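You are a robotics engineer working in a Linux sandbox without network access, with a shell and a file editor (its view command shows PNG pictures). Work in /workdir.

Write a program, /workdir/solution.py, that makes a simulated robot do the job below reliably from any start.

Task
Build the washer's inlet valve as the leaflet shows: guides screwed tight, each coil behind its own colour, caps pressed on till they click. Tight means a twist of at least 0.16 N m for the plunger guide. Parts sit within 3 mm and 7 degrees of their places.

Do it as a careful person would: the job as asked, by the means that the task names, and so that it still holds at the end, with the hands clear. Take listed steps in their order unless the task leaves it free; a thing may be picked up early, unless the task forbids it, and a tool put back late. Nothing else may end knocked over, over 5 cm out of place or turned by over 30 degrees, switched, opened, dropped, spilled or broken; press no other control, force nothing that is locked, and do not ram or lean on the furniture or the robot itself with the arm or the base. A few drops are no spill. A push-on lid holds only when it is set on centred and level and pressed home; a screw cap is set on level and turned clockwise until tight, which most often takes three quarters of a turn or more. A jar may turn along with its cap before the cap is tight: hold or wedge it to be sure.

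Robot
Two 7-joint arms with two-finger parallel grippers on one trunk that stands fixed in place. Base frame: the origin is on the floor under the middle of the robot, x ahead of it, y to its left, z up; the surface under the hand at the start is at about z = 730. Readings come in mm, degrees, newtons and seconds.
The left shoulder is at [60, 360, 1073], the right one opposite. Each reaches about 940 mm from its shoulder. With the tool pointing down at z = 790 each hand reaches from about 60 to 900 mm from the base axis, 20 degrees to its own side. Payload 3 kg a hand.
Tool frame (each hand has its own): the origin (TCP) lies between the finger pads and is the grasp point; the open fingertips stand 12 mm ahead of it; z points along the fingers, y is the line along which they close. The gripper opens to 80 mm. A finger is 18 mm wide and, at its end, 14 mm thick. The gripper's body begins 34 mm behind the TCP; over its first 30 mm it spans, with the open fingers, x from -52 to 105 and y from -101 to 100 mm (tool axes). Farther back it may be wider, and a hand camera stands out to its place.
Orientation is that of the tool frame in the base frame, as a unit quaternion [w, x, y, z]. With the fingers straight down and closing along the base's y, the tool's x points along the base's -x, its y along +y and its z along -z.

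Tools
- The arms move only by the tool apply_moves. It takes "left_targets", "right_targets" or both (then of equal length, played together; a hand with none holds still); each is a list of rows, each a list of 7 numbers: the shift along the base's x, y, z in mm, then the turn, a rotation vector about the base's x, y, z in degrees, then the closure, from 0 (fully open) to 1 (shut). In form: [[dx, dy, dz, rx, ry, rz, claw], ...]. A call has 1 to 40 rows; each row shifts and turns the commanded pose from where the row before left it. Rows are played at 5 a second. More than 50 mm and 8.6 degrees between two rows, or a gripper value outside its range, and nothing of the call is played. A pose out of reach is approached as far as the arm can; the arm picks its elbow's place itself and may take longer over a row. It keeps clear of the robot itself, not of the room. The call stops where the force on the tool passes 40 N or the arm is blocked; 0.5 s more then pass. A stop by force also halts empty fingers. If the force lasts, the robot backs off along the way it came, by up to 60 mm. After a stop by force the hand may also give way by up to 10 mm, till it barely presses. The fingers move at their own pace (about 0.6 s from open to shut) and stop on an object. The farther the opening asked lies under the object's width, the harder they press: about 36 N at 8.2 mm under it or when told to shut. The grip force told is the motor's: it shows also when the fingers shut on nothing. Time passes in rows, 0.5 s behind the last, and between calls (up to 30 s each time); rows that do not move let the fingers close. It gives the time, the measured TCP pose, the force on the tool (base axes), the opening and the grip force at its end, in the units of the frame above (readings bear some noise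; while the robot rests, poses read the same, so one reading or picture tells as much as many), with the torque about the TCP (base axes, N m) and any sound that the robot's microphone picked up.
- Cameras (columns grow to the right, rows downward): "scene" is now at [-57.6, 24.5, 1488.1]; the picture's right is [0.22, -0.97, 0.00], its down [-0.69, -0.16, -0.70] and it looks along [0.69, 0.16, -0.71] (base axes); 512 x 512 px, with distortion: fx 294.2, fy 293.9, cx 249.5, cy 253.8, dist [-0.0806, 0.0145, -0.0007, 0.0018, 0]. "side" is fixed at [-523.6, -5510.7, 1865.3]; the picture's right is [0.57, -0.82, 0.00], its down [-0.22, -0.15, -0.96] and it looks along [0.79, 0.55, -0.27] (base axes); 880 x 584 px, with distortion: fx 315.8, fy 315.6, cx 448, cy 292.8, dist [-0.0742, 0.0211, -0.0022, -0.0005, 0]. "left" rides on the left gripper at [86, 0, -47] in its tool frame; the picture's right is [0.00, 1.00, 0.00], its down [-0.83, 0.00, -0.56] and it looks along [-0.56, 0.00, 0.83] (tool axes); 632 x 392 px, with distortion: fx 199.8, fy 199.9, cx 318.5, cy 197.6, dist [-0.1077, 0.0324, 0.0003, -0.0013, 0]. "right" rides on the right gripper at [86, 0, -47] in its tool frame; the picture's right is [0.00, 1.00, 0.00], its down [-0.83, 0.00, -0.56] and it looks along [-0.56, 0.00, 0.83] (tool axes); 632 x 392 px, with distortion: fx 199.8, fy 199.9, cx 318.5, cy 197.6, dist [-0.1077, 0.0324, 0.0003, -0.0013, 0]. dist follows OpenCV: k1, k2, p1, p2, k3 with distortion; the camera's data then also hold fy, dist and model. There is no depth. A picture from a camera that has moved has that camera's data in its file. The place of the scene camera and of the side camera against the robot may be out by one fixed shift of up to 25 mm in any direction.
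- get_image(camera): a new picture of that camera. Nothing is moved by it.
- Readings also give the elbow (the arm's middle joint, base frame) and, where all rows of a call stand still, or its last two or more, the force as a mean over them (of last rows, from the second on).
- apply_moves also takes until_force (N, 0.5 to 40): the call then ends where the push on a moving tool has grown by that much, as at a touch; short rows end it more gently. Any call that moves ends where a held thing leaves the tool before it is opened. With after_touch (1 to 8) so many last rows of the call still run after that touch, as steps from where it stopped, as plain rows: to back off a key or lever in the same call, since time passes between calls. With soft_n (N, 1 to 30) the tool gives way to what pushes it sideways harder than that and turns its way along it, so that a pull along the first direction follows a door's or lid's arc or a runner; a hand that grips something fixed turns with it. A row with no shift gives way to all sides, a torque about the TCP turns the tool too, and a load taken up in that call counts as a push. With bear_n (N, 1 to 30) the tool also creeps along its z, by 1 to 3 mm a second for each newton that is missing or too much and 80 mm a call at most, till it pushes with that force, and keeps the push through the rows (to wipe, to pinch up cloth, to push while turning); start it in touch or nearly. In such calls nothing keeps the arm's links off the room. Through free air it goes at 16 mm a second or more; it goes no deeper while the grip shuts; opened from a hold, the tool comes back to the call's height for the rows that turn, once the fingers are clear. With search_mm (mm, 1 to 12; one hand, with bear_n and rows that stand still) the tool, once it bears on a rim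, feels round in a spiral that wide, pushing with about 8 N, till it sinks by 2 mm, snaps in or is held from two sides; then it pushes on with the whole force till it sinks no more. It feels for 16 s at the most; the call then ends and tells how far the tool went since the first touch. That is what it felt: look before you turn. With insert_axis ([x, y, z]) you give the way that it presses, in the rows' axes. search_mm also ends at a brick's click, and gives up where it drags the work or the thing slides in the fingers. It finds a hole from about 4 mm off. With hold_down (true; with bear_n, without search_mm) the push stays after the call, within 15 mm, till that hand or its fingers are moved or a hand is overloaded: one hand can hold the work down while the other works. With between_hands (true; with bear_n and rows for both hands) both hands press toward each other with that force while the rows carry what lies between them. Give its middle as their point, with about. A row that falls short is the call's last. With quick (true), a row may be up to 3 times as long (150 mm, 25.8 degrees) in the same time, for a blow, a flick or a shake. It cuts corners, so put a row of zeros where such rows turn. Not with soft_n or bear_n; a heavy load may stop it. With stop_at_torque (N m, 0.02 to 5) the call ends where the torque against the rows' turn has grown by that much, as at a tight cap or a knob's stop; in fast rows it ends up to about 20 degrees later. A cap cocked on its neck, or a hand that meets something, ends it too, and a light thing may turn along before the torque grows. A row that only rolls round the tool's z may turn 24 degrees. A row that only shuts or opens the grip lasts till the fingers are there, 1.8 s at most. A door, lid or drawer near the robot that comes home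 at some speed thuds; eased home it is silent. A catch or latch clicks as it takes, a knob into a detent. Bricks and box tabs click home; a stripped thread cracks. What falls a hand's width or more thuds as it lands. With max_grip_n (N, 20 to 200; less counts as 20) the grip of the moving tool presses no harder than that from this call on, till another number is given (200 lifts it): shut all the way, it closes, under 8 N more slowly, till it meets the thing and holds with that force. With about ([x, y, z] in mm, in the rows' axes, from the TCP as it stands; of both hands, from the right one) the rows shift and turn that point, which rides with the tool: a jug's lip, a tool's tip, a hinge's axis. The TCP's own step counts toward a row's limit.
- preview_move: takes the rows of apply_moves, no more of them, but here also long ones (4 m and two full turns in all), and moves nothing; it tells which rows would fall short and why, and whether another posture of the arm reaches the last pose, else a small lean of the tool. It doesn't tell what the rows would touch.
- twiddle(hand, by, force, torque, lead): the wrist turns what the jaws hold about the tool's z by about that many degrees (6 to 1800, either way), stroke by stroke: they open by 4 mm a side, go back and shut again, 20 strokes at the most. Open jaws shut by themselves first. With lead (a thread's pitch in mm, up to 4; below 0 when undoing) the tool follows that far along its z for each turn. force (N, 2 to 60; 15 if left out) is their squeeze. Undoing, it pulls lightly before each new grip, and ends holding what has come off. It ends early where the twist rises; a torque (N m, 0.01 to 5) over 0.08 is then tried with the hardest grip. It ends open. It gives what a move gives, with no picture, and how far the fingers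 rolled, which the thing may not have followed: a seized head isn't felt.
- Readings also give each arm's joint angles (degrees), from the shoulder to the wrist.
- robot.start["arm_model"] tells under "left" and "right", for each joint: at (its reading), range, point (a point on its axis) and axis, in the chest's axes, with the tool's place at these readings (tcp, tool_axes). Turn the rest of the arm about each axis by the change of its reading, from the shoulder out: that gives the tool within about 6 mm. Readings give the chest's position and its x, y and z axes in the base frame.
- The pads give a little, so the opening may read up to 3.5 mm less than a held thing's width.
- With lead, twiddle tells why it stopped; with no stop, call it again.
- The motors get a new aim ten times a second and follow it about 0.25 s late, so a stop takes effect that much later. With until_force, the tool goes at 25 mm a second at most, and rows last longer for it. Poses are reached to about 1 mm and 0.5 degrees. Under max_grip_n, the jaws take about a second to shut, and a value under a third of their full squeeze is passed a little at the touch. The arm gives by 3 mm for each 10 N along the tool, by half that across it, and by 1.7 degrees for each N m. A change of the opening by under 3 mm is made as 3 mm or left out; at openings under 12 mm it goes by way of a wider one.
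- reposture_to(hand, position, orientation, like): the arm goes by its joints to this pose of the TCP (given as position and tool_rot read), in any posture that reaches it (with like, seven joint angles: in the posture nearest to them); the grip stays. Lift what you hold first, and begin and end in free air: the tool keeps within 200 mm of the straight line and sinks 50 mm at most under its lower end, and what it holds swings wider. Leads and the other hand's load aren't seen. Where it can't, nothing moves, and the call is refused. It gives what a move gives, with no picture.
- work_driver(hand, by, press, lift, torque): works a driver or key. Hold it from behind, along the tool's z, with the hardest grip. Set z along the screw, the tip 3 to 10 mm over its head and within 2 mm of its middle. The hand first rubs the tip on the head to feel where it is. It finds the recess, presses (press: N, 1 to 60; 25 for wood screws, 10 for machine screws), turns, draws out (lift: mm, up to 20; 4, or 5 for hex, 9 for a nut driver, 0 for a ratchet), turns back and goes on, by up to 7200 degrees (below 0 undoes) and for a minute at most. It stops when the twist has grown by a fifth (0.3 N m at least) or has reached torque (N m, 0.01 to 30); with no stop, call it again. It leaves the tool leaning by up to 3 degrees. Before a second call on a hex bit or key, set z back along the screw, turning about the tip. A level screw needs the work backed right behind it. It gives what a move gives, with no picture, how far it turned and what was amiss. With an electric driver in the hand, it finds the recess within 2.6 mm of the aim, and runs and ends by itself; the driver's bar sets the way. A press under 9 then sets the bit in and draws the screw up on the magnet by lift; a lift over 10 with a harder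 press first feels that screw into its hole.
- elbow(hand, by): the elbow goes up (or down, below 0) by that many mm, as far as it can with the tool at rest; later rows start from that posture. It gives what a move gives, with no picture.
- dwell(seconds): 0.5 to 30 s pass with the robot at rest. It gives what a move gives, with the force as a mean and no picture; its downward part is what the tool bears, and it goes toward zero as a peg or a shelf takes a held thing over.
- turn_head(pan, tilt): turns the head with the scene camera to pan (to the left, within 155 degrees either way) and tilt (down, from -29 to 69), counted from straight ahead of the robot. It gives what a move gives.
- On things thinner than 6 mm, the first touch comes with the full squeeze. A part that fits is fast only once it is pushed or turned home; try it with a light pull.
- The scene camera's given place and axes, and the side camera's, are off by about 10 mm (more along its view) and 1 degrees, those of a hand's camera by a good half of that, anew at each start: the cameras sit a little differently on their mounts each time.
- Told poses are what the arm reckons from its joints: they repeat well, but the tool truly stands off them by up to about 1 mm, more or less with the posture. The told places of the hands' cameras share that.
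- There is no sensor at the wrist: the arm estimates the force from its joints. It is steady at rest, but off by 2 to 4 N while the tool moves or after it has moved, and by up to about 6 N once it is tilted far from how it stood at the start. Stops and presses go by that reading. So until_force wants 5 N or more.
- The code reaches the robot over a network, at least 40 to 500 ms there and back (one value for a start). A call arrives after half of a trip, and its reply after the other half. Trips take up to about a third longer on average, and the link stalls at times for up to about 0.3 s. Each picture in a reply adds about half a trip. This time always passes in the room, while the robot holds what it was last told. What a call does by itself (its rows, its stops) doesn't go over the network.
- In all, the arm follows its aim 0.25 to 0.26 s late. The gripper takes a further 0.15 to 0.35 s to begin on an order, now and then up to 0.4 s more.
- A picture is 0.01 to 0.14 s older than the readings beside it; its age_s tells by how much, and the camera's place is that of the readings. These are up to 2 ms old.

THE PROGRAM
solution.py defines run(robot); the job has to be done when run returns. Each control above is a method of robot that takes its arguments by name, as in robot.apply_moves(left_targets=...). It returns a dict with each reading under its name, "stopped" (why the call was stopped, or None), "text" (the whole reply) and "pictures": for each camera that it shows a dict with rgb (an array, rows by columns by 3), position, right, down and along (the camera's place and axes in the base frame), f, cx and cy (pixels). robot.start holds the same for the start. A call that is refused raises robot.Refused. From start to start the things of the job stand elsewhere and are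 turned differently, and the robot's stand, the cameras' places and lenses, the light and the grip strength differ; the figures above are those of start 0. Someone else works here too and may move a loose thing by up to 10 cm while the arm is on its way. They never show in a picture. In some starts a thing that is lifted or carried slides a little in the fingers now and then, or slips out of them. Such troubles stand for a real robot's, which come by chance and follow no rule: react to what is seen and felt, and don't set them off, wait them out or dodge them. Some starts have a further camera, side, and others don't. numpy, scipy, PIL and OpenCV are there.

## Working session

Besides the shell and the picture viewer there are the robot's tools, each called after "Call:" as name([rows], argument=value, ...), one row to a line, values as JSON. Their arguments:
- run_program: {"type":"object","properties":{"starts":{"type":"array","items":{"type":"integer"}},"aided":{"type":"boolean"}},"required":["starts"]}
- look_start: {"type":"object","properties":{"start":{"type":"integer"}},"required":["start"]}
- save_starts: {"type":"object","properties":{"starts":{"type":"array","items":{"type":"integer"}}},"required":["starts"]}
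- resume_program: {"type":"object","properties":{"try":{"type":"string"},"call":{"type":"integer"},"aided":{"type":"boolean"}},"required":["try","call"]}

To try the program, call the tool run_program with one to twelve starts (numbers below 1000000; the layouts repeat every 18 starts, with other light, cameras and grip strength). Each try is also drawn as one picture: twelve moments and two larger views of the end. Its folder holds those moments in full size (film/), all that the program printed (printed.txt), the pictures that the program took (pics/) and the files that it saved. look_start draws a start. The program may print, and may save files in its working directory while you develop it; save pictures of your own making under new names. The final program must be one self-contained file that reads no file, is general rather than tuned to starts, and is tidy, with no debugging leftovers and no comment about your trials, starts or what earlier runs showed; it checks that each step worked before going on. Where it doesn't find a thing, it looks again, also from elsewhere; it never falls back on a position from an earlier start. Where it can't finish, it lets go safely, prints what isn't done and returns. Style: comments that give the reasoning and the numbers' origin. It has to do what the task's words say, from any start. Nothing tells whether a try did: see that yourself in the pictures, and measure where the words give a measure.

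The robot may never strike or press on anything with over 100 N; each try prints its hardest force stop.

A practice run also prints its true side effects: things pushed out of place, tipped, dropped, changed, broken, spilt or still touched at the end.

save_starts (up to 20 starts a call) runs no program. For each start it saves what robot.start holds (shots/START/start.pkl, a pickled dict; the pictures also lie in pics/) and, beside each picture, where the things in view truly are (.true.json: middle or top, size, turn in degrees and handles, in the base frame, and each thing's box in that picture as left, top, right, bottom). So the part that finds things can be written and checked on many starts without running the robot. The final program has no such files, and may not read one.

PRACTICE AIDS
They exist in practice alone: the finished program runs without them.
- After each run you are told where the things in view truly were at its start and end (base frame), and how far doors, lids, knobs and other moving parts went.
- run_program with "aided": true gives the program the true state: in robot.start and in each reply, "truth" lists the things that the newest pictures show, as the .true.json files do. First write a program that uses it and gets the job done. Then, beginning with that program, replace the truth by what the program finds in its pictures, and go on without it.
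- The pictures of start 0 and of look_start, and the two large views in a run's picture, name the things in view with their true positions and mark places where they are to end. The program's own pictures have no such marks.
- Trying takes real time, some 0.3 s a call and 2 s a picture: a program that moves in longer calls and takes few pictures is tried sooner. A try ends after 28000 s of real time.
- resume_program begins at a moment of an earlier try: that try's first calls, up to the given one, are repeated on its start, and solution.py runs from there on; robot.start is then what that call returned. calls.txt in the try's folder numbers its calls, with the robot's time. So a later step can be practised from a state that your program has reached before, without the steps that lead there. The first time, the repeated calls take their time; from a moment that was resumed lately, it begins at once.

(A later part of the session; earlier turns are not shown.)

View /workdir/start0/pics/000_right.png

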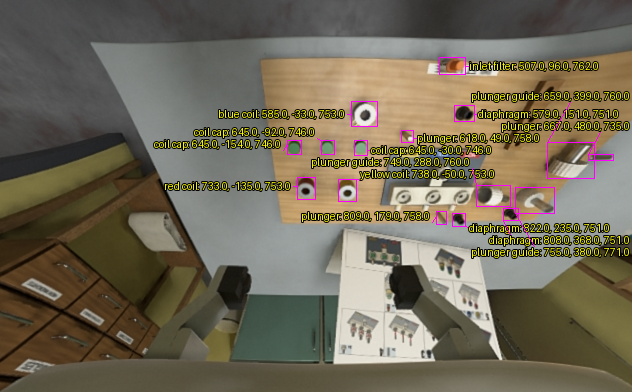

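```bash
cd /workdir && grep -v "preview" runs/017_start12/log.txt | cut -c1-200 | head -90
```

```text
[34 63s] search 16 fitted 0 12s bench [740.5 -20.3 739.1] 0.0 leaflet [147.8 -47.   -7. ] 4.501154915106867
[36 63s] plan diaphragm [-181.9   40.    10.7] 1s left [-30.   0.] -> [-30.   0.] lv 11 c 12.0 skew 0 play 14
[39 88s]   take diaphragm sc 0.78 moved [0.4 0.  0. ] 0.0 err [ 0.  -0.2 -1.2] tilt 0/0 head -90/-49
[41 91s]    l {'until_force': 10} z 761.0 gap 30.8 F [1.9, -0.5, 1.4] M [0.19, 0.25, 0.05]  ["left joints allow a turn about the tool's z of: [250.0, -150.0]"]
[44 95s]   check_hold diaphragm sc 0.69 moved [-2.7 -0.   1. ] 0.1 err [ 3.  -1.7 -2.3] tilt 0/0 head -90/-49
[46 98s]    l {'until_force': 10} z 791.1 gap 15.6 F [-0.7, -0.5, 0.2] M [0.19, 0.1, 0.02]  ["left joints allow a turn about the tool's z of: [220.0, -140.0]"]
[49 100s]   mount diaphragm sc 0.67 moved [ 2.6 -1.9 -3.3] 0.0 err [ 2.1 -2.2 -4.2] tilt 0/0 head -90/-48
[51 100s] plan diaphragm [-198.8  -47.8   10.7] 1s left [-45.   0.] -> [-30.   0.] lv 11 c 12.0 skew 0 play 14
[53 104s]   take diaphragm sc 0.78 moved [ 0.4 -0.6  0. ] 0.0 err [ 0.  -0.7 -1.2] tilt 0/0 head -90/-136
[55 107s]    l {'until_force': 10} z 760.7 gap 30.6 F [0.4, -0.9, 0.8] M [0.1, 0.06, 0.1]  ["left joints allow a turn about the tool's z of: [240.0, -150.0]"]
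[58 111s]   check_hold diaphragm sc 0.57 moved [-4.   0.   1.8] 0.3 err [ 3.8 -2.3 -3.5] tilt 0/0 head -75/-121
[60 114s]    l {'until_force': 10} z 790.8 gap 16.0 F [0.9, -1.1, 1.0] M [0.18, 0.18, 0.03]  ["left joints allow a turn about the tool's z of: [220.0, -130.0]"]
[63 116s]   mount diaphragm sc 0.63 moved [-0.2  0.3  0.1] 0.0 err [-0.7  0.  -0.8] tilt 0/0 head -90/-121
[65 116s] plan diaphragm [-164.   297.2   10.7] 1s left [-15. -12.] -> [-30. -12.] lv 14 c 9.5 skew 0 play 14
[67 121s]   take diaphragm sc 0.76 moved [ 1.6 -0.4  0. ] 0.0 err [ 1.1 -0.4 -1.2] tilt 0/0 head -90/79
[69 124s]    l {'until_force': 10} z 763.5 gap 30.8 F [1.7, -0.1, -0.5] M [0.09, 0.27, -0.13]  ["left joints allow a turn about the tool's z of: [260.0, -180.0]"]
[72 130s]   check_hold diaphragm sc 0.64 moved [-2.9 -0.   1.1] 0.4 err [ 3.3 -2.9 -2. ] tilt 0/0 head -105/65
[74 132s]    l {'until_force': 10} z 793.3 gap 15.6 F [0.5, 0.8, 0.2] M [-0.14, 0.11, 0.1]  ["left joints allow a turn about the tool's z of: [230.0, -130.0]"]
[77 135s]   mount diaphragm sc 0.67 moved [ 2.2 -1.9 -2.6] 0.0 err [ 2.8 -2.2 -3.4] tilt 0/0 head -90/65
[79 135s] plan plunger [ 52.  157.   17.7] 0s left [-15.   0.] -> [-15.   0.] lv 11 c 19.0 skew 0 play 14
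[81 138s]   take plunger sc 0.53 moved [ 0.1 -0.1  0. ] 0.0 err [-0.4 -0.4 -1.2] tilt 0/0 head -90/36
[83 141s]    l {'until_force': 10} z 767.4 gap 23.6 F [-0.7, -0.2, 1.5] M [-0.01, 0.03, 0.03]  ["left joints allow a turn about the tool's z of: [230.0, -130.0]"]
[86 145s]   check_hold plunger sc 0.60 moved [-0.1  0.  -1.2] 0.6 err [-0.7 -0.5  0.4] tilt 1/0 head -90/36
[88 148s]    l {'until_force': 10} z 808.5 gap 10.0 F [-0.7, -1.7, 1.8] M [0.3, 0.15, -0.02]  ["left joints allow a turn about the tool's z of: [240.0, -120.0]"]
[91 150s]   mount plunger sc 0.63 moved [-0.9  0.   0.2] 0.0 err [-1.4 -0.2 -0.7] tilt 0/0 head -90/36
[93 150s] plan plunger [-147.9  -56.9   17.7] 0s left [-45.   0.] -> [-30.   0.] lv 11 c 19.0 skew 0 play 14
[95 154s]   take plunger sc 0.71 moved [ 0.  -0.2  0. ] 0.0 err [-0.3 -0.4 -1.2] tilt 0/0 head -90/4
[97 157s]    l {'until_force': 10} z 768.4 gap 23.8 F [-1.0, 1.7, 0.1] M [-0.14, 0.09, 0.04]  ["left joints allow a turn about the tool's z of: [230.0, -150.0]"]
[100 161s]   check_hold plunger sc 0.56 moved [ 0.8 -0.  -1.2] 0.7 err [-0.7 -0.   0.1] tilt 1/0 head -75/20
[102 163s]    l {'until_force': 10} z 809.7 gap 9.2 F [-0.7, 1.3, 1.4] M [-0.03, 0.15, -0.02]  ["left joints allow a turn about the tool's z of: [220.0, -130.0]"]
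[105 166s]   mount plunger sc 0.61 moved [-1.   0.2 -0.1] 0.0 err [-0.4 -0.1 -1. ] tilt 0/0 head -90/20
[107 166s] plan plunger [ 27.8 315.8  17.7] 1s left [15. 12.] -> [-180.   12.] lv 15 c 16.0 skew 0 play 14
[109 170s]   take plunger sc 0.54 moved [0.4 0.3 0. ] 0.0 err [-0.3 -0.2 -1.2] tilt 0/0 head -90/49
[111 174s]    l {'until_force': 10} z 771.3 gap 23.2 F [-0.3, -2.2, 0.9] M [0.17, 0.08, -0.1]  ["left joints allow a turn about the tool's z of: [240.0, -120.0]"]
[114 182s]   check_hold plunger sc 0.55 moved [-0.8 -0.  -0.8] 1.4 err [-2.1 -0.2 -0.5] tilt 1/0 head 75/-146
[116 185s]    l {'until_force': 10} z 812.6 gap 9.0 F [0.1, 1.1, -0.5] M [-0.06, 0.19, 0.07]  ["left joints allow a turn about the tool's z of: [80.0, -270.0]"]
[119 187s]   mount plunger sc 0.58 moved [-0.6 -0.1 -0.1] 0.0 err [-2.1 -0.4 -1. ] tilt 0/0 head -90/-146
[121 187s] plan guide [ -0.8 170.2  31. ] 1s left [-15.   0.] -> [-15.   0.] lv 23 c 19.0 skew 0 play 14
[123 194s]   take guide sc 0.62 moved [-0.1 -0.4  0. ] 0.0 err [-0.4 -0.5 -0.9] tilt 0/0 head -90/-90
[125 197s]    l {'until_force': 10} z 792.8 gap 31.2 F [0.9, 0.1, -0.3] M [0.05, 0.32, -0.09]  ["left joints allow a turn about the tool's z of: [240.0, -140.0]"]
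[128 201s]   check_hold guide sc 0.55 moved [ 0.2  0.  -0.7] 0.5 err [-0.8 -0.6 -0.3] tilt 1/0 head -90/-90
[130 205s]    l {'until_force': 10} z 828.7 gap 16.8 F [0.0, 0.7, 0.7] M [0.02, 0.11, 0.0]  ["left joints allow a turn about the tool's z of: [240.0, -120.0]"]
[133 207s]   mount guide sc 0.54 moved [-0.1 -0.1  0.3] 0.0 err [-0.6 -0.4 -0.6] tilt 0/0 head -90/-90
[138 221s]    l {'stop_at_torque': 0.35} z 827.4 gap 16.8 F [0.6, -0.5, 1.7] M [0.09, 0.06, -0.12]  ["left joints allow a turn about the tool's z of: [70.0, -290.0]"]
[142 238s]    l {'stop_at_torque': 0.35} z 828.1 gap 16.0 F [1.4, 0.3, 2.1] M [-0.07, 0.21, 0.04]  ["left joints allow a turn about the tool's z of: [70.0, -290.0]"]
[146 253s]    l {'stop_at_torque': 0.35} z 826.2 gap 16.0 F [1.1, -2.7, 2.8] M [0.05, 0.0, 0.04]  ["left joints allow a turn about the tool's z of: [70.0, -290.0]"]
[150 269s]    l {'stop_at_torque': 0.35} z 824.6 gap 16.4 F [-1.7, -2.6, -0.1] M [0.13, 0.11, -0.11]  ["left joints allow a turn about the tool's z of: [70.0, -290.0]"]
[154 285s]    l {'stop_at_torque': 0.35} z 823.8 gap 16.4 F [2.6, -1.0, 2.8] M [-0.02, 0.05, 0.11]  ["left joints allow a turn about the tool's z of: [70.0, -290.0]"]
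[159 295s]    l {'until_force': 10} z 802.7 gap 46.4 F [0.9, 0.1, 1.5] M [0.16, 0.24, 0.13]  ["left joints allow a turn about the tool's z of: [200.0, -160.0]"]
[161 298s]    l {'stop_at_torque': 0.3} z 802.8 gap 38.6 F [0.9, 0.5, 1.6] M [-0.09, 0.26, 0.14] STOP stopped in row 2 (left hand): the torque grew by the amount asked; the commanded pose is now the m
[165 300s] plan guide [ 14.  250.1  31. ] 0s left [-15.   0.] -> [-15.   0.] lv 23 c 19.0 skew 0 play 14
[167 303s]   take guide sc 0.56 moved [ 0.3 -0.2  0. ] 0.0 err [-0.2 -0.5 -0.9] tilt 0/0 head -90/-90
[169 307s]    l {'until_force': 10} z 792.5 gap 30.6 F [-0.1, -0.6, 0.2] M [0.2, 0.09, 0.03]  ["left joints allow a turn about the tool's z of: [230.0, -140.0]"]
[172 311s]   check_hold guide sc 0.55 moved [ 0.4  0.  -0.1] 0.4 err [-0.7 -0.1 -1.2] tilt 1/0 head -90/-90
[174 315s]    l {'until_force': 10} z 828.7 gap 16.8 F [3.8, -0.7, 1.8] M [0.06, 0.41, 0.02]  ["left joints allow a turn about the tool's z of: [240.0, -110.0]"]
[177 317s]   mount guide sc 0.54 moved [ 0.1 -0.1  0.1] 0.0 err [-0.4 -0.4 -0.8] tilt 0/0 head -90/-91
[182 330s]    l {'stop_at_torque': 0.35} z 827.1 gap 16.8 F [3.5, -2.2, 2.2] M [0.08, 0.33, -0.01]  ["left joints allow a turn about the tool's z of: [70.0, -280.0]"]
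[186 346s]    l {'stop_at_torque': 0.35} z 827.8 gap 16.0 F [-8.4, 2.4, 1.6] M [0.17, 0.03, 0.1]  ["left joints allow a turn about the tool's z of: [70.0, -280.0]"]
[190 362s]    l {'stop_at_torque': 0.35} z 826.1 gap 16.0 F [-5.3, 3.8, 1.0] M [-0.07, 0.17, -0.01]  ["left joints allow a turn about the tool's z of: [70.0, -280.0]"]
[194 378s]    l {'stop_at_torque': 0.35} z 825.9 gap 16.0 F [-3.8, 1.8, 1.5] M [0.08, 0.22, 0.14]  ["left joints allow a turn about the tool's z of: [70.0, -280.0]"]
[198 395s]    l {'stop_at_torque': 0.35} z 821.2 gap 16.6 F [-2.0, 3.9, -1.2] M [0.29, 0.05, 0.2]  ["left joints allow a turn about the tool's z of: [70.0, -280.0]"]
[203 405s]    l {'until_force': 10} z 807.8 gap 46.6 F [-2.5, 0.2, 6.7] M [0.18, 0.03, 0.13]  ["left joints allow a turn about the tool's z of: [200.0, -150.0]"]
[205 407s]    l {'stop_at_torque': 0.3} z 808.1 gap 16.4 F [1.2, -0.7, 0.5] M [0.27, 0.14, 0.0] STOP stopped in row 3 (left hand): the torque grew by the amount asked; the commanded pose is now the me
[209 410s] plan guide [-101.   285.1   31. ] 1s left [-15. -12.] -> [-30. -12.] lv 23 c 19.5 skew 0 play 14
[211 415s]   take guide sc 0.52 moved [ 0.6 -0.1  0. ] 0.0 err [ 0.1 -0.3 -0.9] tilt 0/0 head -90/-90
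[213 418s]    l {'until_force': 10} z 793.2 gap 30.4 F [0.2, 1.0, 0.3] M [-0.05, 0.27, 0.01]  ["left joints allow a turn about the tool's z of: [250.0, -170.0]"]
[216 424s]   check_hold guide sc 0.59 moved [ 0.5  0.  -0.9] 0.4 err [-1.4 -0.4 -0.6] tilt 1/0 head -105/-105
[218 428s]    l {'until_force': 10} z 829.0 gap 16.6 F [0.4, 3.2, -0.6] M [0.1, 0.26, 0.08]  ["left joints allow a turn about the tool's z of: [230.0, -130.0]"]
[221 430s]   mount guide sc 0.57 moved [0.2 0.3 0.3] 0.0 err [-1.2  0.  -0.6] tilt 0/0 head -90/-107
[232 440s]    l {'stop_at_torque': 0.35} z 828.5 gap 16.8 F [-0.8, 3.8, 0.2] M [0.14, 0.37, -0.01]  ["left joints allow a turn about the tool's z of: [160.0, -190.0]"]
[236 451s]    l {'stop_at_torque': 0.35} z 827.9 gap 16.6 F [-0.1, -0.2, 3.4] M [0.16, 0.35, 0.0]  ["left joints allow a turn about the tool's z of: [160.0, -180.0]"]
[239 457s]    l {'max_grip_n': 200} z 829.0 gap 19.6 F [-1.0, 0.4, 0.4] M [0.12, 0.14, -0.06] STOP stopped in row 3 (left hand): the force on the tool passed its limit at 40 N (the readings are from a
[240 461s]    l {'stop_at_torque': 0.35} z 825.4 gap 16.8 F [3.9, 3.1, 0.5] M [-0.03, 0.33, 0.01]  ["left joints allow a turn about the tool's z of: [160.0, -190.0]", 'stops so far: 1, the hardest at 
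[244 472s]    l {'stop_at_torque': 0.35} z 827.3 gap 16.0 F [5.6, -3.4, 0.9] M [0.26, 0.21, 0.06]  ["left joints allow a turn about the tool's z of: [160.0, -190.0]", 'stops so far: 1, the hardest at 
[248 482s]    l {'stop_at_torque': 0.35} z 825.7 gap 16.8 F [1.7, -3.4, -0.9] M [0.25, 0.08, 0.02]  ["left joints allow a turn about the tool's z of: [160.0, -190.0]", 'stops so far: 1, the hardest at
[252 492s]    l {'stop_at_torque': 0.35} z 825.5 gap 16.6 F [1.3, -1.1, 0.2] M [0.02, 0.11, 0.01]  ["left joints allow a turn about the tool's z of: [160.0, -190.0]", 'stops so far: 1, the hardest at 
[256 502s]    l {'stop_at_torque': 0.35} z 824.5 gap 16.6 F [-1.2, 0.5, 0.7] M [0.03, 0.17, 0.11]  ["left joints allow a turn about the tool's z of: [160.0, -190.0]", 'stops so far: 1, the hardest at 
[260 512s]    l {'stop_at_torque': 0.35} z 824.2 gap 16.6 F [1.8, -3.4, 0.2] M [0.19, 0.31, -0.05]  ["left joints allow a turn about the tool's z of: [160.0, -180.0]", 'stops so far: 1, the hardest at
[264 522s]    l {'stop_at_torque': 0.35} z 823.4 gap 16.6 F [3.7, -4.3, 0.4] M [0.1, 0.32, 0.16]  ["left joints allow a turn about the tool's z of: [160.0, -180.0]", 'stops so far: 1, the hardest at 4
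[268 533s]    l {'stop_at_torque': 0.35} z 823.5 gap 16.0 F [-1.3, -0.3, 2.0] M [0.37, 0.05, 0.16]  ["left joints allow a turn about the tool's z of: [160.0, -190.0]", 'stops so far: 1, the hardest at
[272 540s]    l {'stop_at_torque': 0.35} z 823.9 gap 16.2 F [0.1, 4.0, 2.3] M [-0.01, 0.28, -0.26] STOP stopped in row 3 (left hand): the torque grew by the amount asked; the commanded pose is now the
[282 549s]    l {'until_force': 10} z 803.5 gap 46.2 F [1.4, 0.2, 1.2] M [0.09, 0.42, 0.01]  ["left joints allow a turn about the tool's z of: [220.0, -140.0]", 'stops so far: 1, the hardest at 40 N']
[284 551s]    l {'stop_at_torque': 0.3} z 803.6 gap 39.2 F [0.3, 0.9, 0.0] M [0.09, 0.15, 0.12] STOP stopped in row 2 (left hand): the torque grew by the amount asked; the commanded pose is now the me
[293 575s]   inspect red coil sc 0.70 moved [0.4 0.3 0. ] 0.0 err [-0.1 -0.6 -0.9] tilt 0/0 head -90/-90
[295 575s] plan red coil [ -10.2 -265.3   13. ] 0s right [ 0. -6.] -> [ 0. -6.] lv 6 c 19.5 skew 0 play 14
[297 581s]   take red coil sc 0.75 moved [1.6 0.4 0. ] 0.0 err [ 1.4 -0.2 -0.9] tilt 0/0 head -90/-90
[299 584s]    r {'until_force': 10} z 757.9 gap 49.8 F [0.9, -0.7, 0.1] M [0.15, 0.2, -0.1]  ["right joints allow a turn about the tool's z of: [140.0, -250.0]", 'stops so far: 1, the hardest at 40 N'
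[302 590s]   check_hold red coil sc 0.78 moved [ 0.8  0.  -1.4] 0.4 err [0.2 0.2 0.5] tilt 1/0 head -90/-90
[304 593s]    r {'until_force': 10} z 850.0 gap 36.0 F [-0.2, -1.1, 0.1] M [0.17, -0.02, -0.02] STOP stopped in row 4 (right hand): the force on the tool changed by as much as was asked; the commanded
[305 594s]    r {'until_force': 10} z 850.0 gap 36.0 F [-0.3, -0.9, 0.5] M [0.17, 0.04, -0.04] STOP stopped in row 3 (right hand): the force on the tool changed by as much as was asked; the commanded 
```

View /workdir/runs/017_start12/film.png

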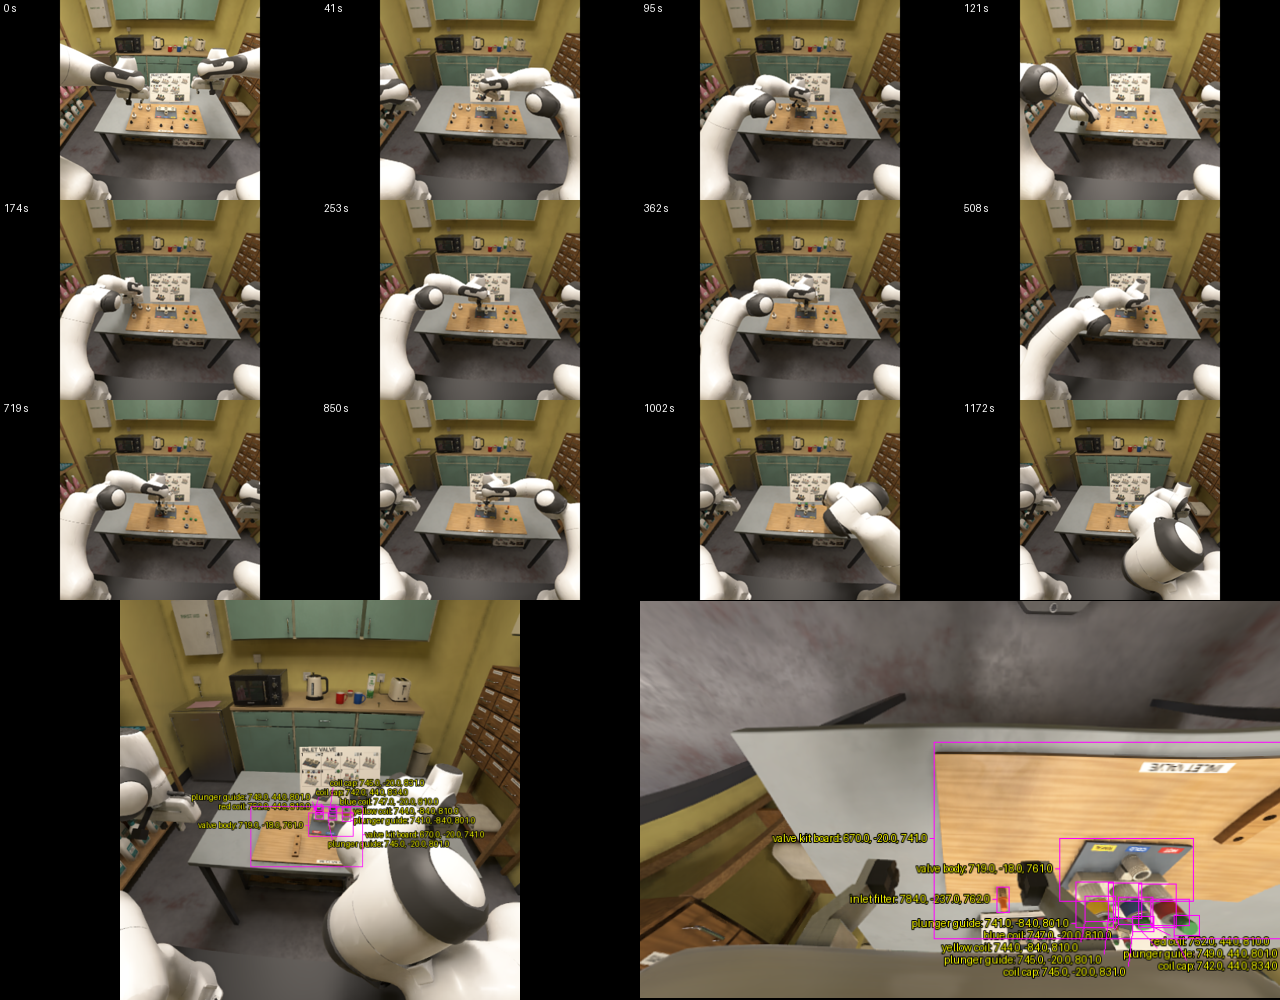

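```bash
cd /workdir && for d in runs/014* runs/015*; do echo $d $(stat -c '%y' $d/solution.py | cut -c12-19) $(ls -tr --full-time $d/pics | sed -n '2p;$p' | awk '{print substr($7,1,8)}') $(stat -c '%y' $d/data.pkl | cut -c12-19) $(tail -1 $d/calls.txt); done; du -sh runs; df -h /workdir | tail -1; grep -h "heard" runs/*/printed.txt runs/*/log.txt | cut -c1-60 | sort | uniq -c | sort -rn | head; grep -oh "heard[^]]*" runs/*/printed.txt runs/*/log.txt | cut -c1-100| sort | uniq -c | sort -rn | head
```

```text
runs/014_start21 02:54:29 00:00:00 00:00:00 02:55:12 47 54.3 s apply_moves
runs/014_start22 02:54:04 00:00:00 00:00:00 02:54:55 47 67.5 s apply_moves
runs/014_start23 02:54:03 00:00:00 00:00:00 02:54:51 47 58.5 s apply_moves
runs/014_start24 02:54:27 00:00:00 00:00:00 02:55:16 47 68.4 s apply_moves
runs/014_start25 02:54:28 00:00:00 00:00:00 02:55:16 47 60.2 s apply_moves
runs/014_start26 02:53:59 00:00:00 00:00:00 02:54:48 47 63.1 s apply_moves
runs/014_start27 02:54:29 00:00:00 00:00:00 02:55:18 47 65.2 s apply_moves
runs/014_start28 02:54:02 00:00:00 00:00:00 02:54:49 47 61.7 s apply_moves
runs/015_start29 02:55:58 00:00:00 00:00:00 02:56:49 47 56.1 s apply_moves
runs/015_start30 02:55:58 00:00:00 00:00:00 02:56:48 47 61.2 s apply_moves
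runs/015_start31 02:55:59 00:00:00 00:00:00 02:56:45 47 54.1 s apply_moves
runs/015_start32 02:56:27 00:00:00 00:00:00 02:57:19 47 65.8 s apply_moves
runs/015_start33 02:56:26 00:00:00 00:00:00 02:57:14 47 57.3 s apply_moves
runs/015_start34 02:55:58 00:00:00 00:00:00 02:56:49 47 57.3 s apply_moves
runs/015_start35 02:56:25 00:00:00 00:00:00 02:57:20 47 74.2 s apply_moves
898M	runs
/dev/vda        252G  2.4G   79G   3% /
      1 [526 1022s]    r {} z 914.2 gap 48.0 F [0.3, -0.3, -0.2] M [
      1 [525 1021s]    r {} z 864.2 gap 48.0 F [0.4, 0.9, 0.0] M [0.
      1 [522 1018s]    r {} z 831.3 gap 38.0 F [0.4, 0.0, -0.3] M [0
      1 [519 1013s]    r {'until_force': 10} z 850.2 gap 23.2 F [0.4
      1 ['heard: snap'] ('coil cap', [591.0, 95.0, 830.0], -90.0, 0)
      3 heard: thud', 'stops so far: 2, the hardest at 79 N'
      1 heard: snap', 'stops so far: 2, the hardest at 79 N'
      1 heard: snap'
```

```bash
cd /workdir && cat runs/018_start12/printed.txt | cut -c1-220 | head -70; cat runs/019_start12/printed.txt | cut -c1-700
```

```text
[ 602.6 -508.7 1069.3    0.    -0. ] None ["right joints allow a turn about the tool's z of: [130.0, -190.0]"]
[ 824.3 -508.  1068.1   -0.    -0. ] None ['right hand out of reach, approached as far as the arm can: row 6 (row 6: the arm is stretched; short by 19.0 mm and 0.0 degrees)', "right joints allow a turn about the tool's z of: [130.0, -200.0]"]
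[ 745.  -507.4 1068.    -0.    -0. ] None ["right joints allow a turn about the tool's z of: [140.0, -200.0]"]
[ 504.3 -507.9 1068.4    0.    -0.2] None ["right joints allow a turn about the tool's z of: [140.0, -200.0]"]
['stopped', 'text', 'clock', 'left_position', 'left_tool_rot', 'left_force', 'left_moment', 'left_finger_gap', 'left_gripper_force', 'left_joint angles', 'left_elbow', 'right_position', 'right_tool_rot', 'right_force', 'right_moment', 'right_finger_gap', 'right_gripper_force', 'right_joint angles', 'right_elbow', "right joints allow a turn about the tool's z of", 'chest position', 'chest axes', 'head pan, tilt', 'truth', 'pictures']
[ 504.8 -508.7 1068.2 -176.3    0.1] None ["right joints allow a turn about the tool's z of: [0.0, -360.0]"]
[ 504.7 -507.9 1068.    -0.1    0.2] None ["right joints allow a turn about the tool's z of: [180.0, -180.0]"]
[-76.7, -23.1, 54.2, 132.9, 20.8, 62.9, -34.6] [[-164.0, 164.0], [-99.0, 99.0], [-164.0, 164.0], [6.0, 174.0], [-164.0, 164.0], [-33.0, 179.0], [-209.0, 119.0]]
```

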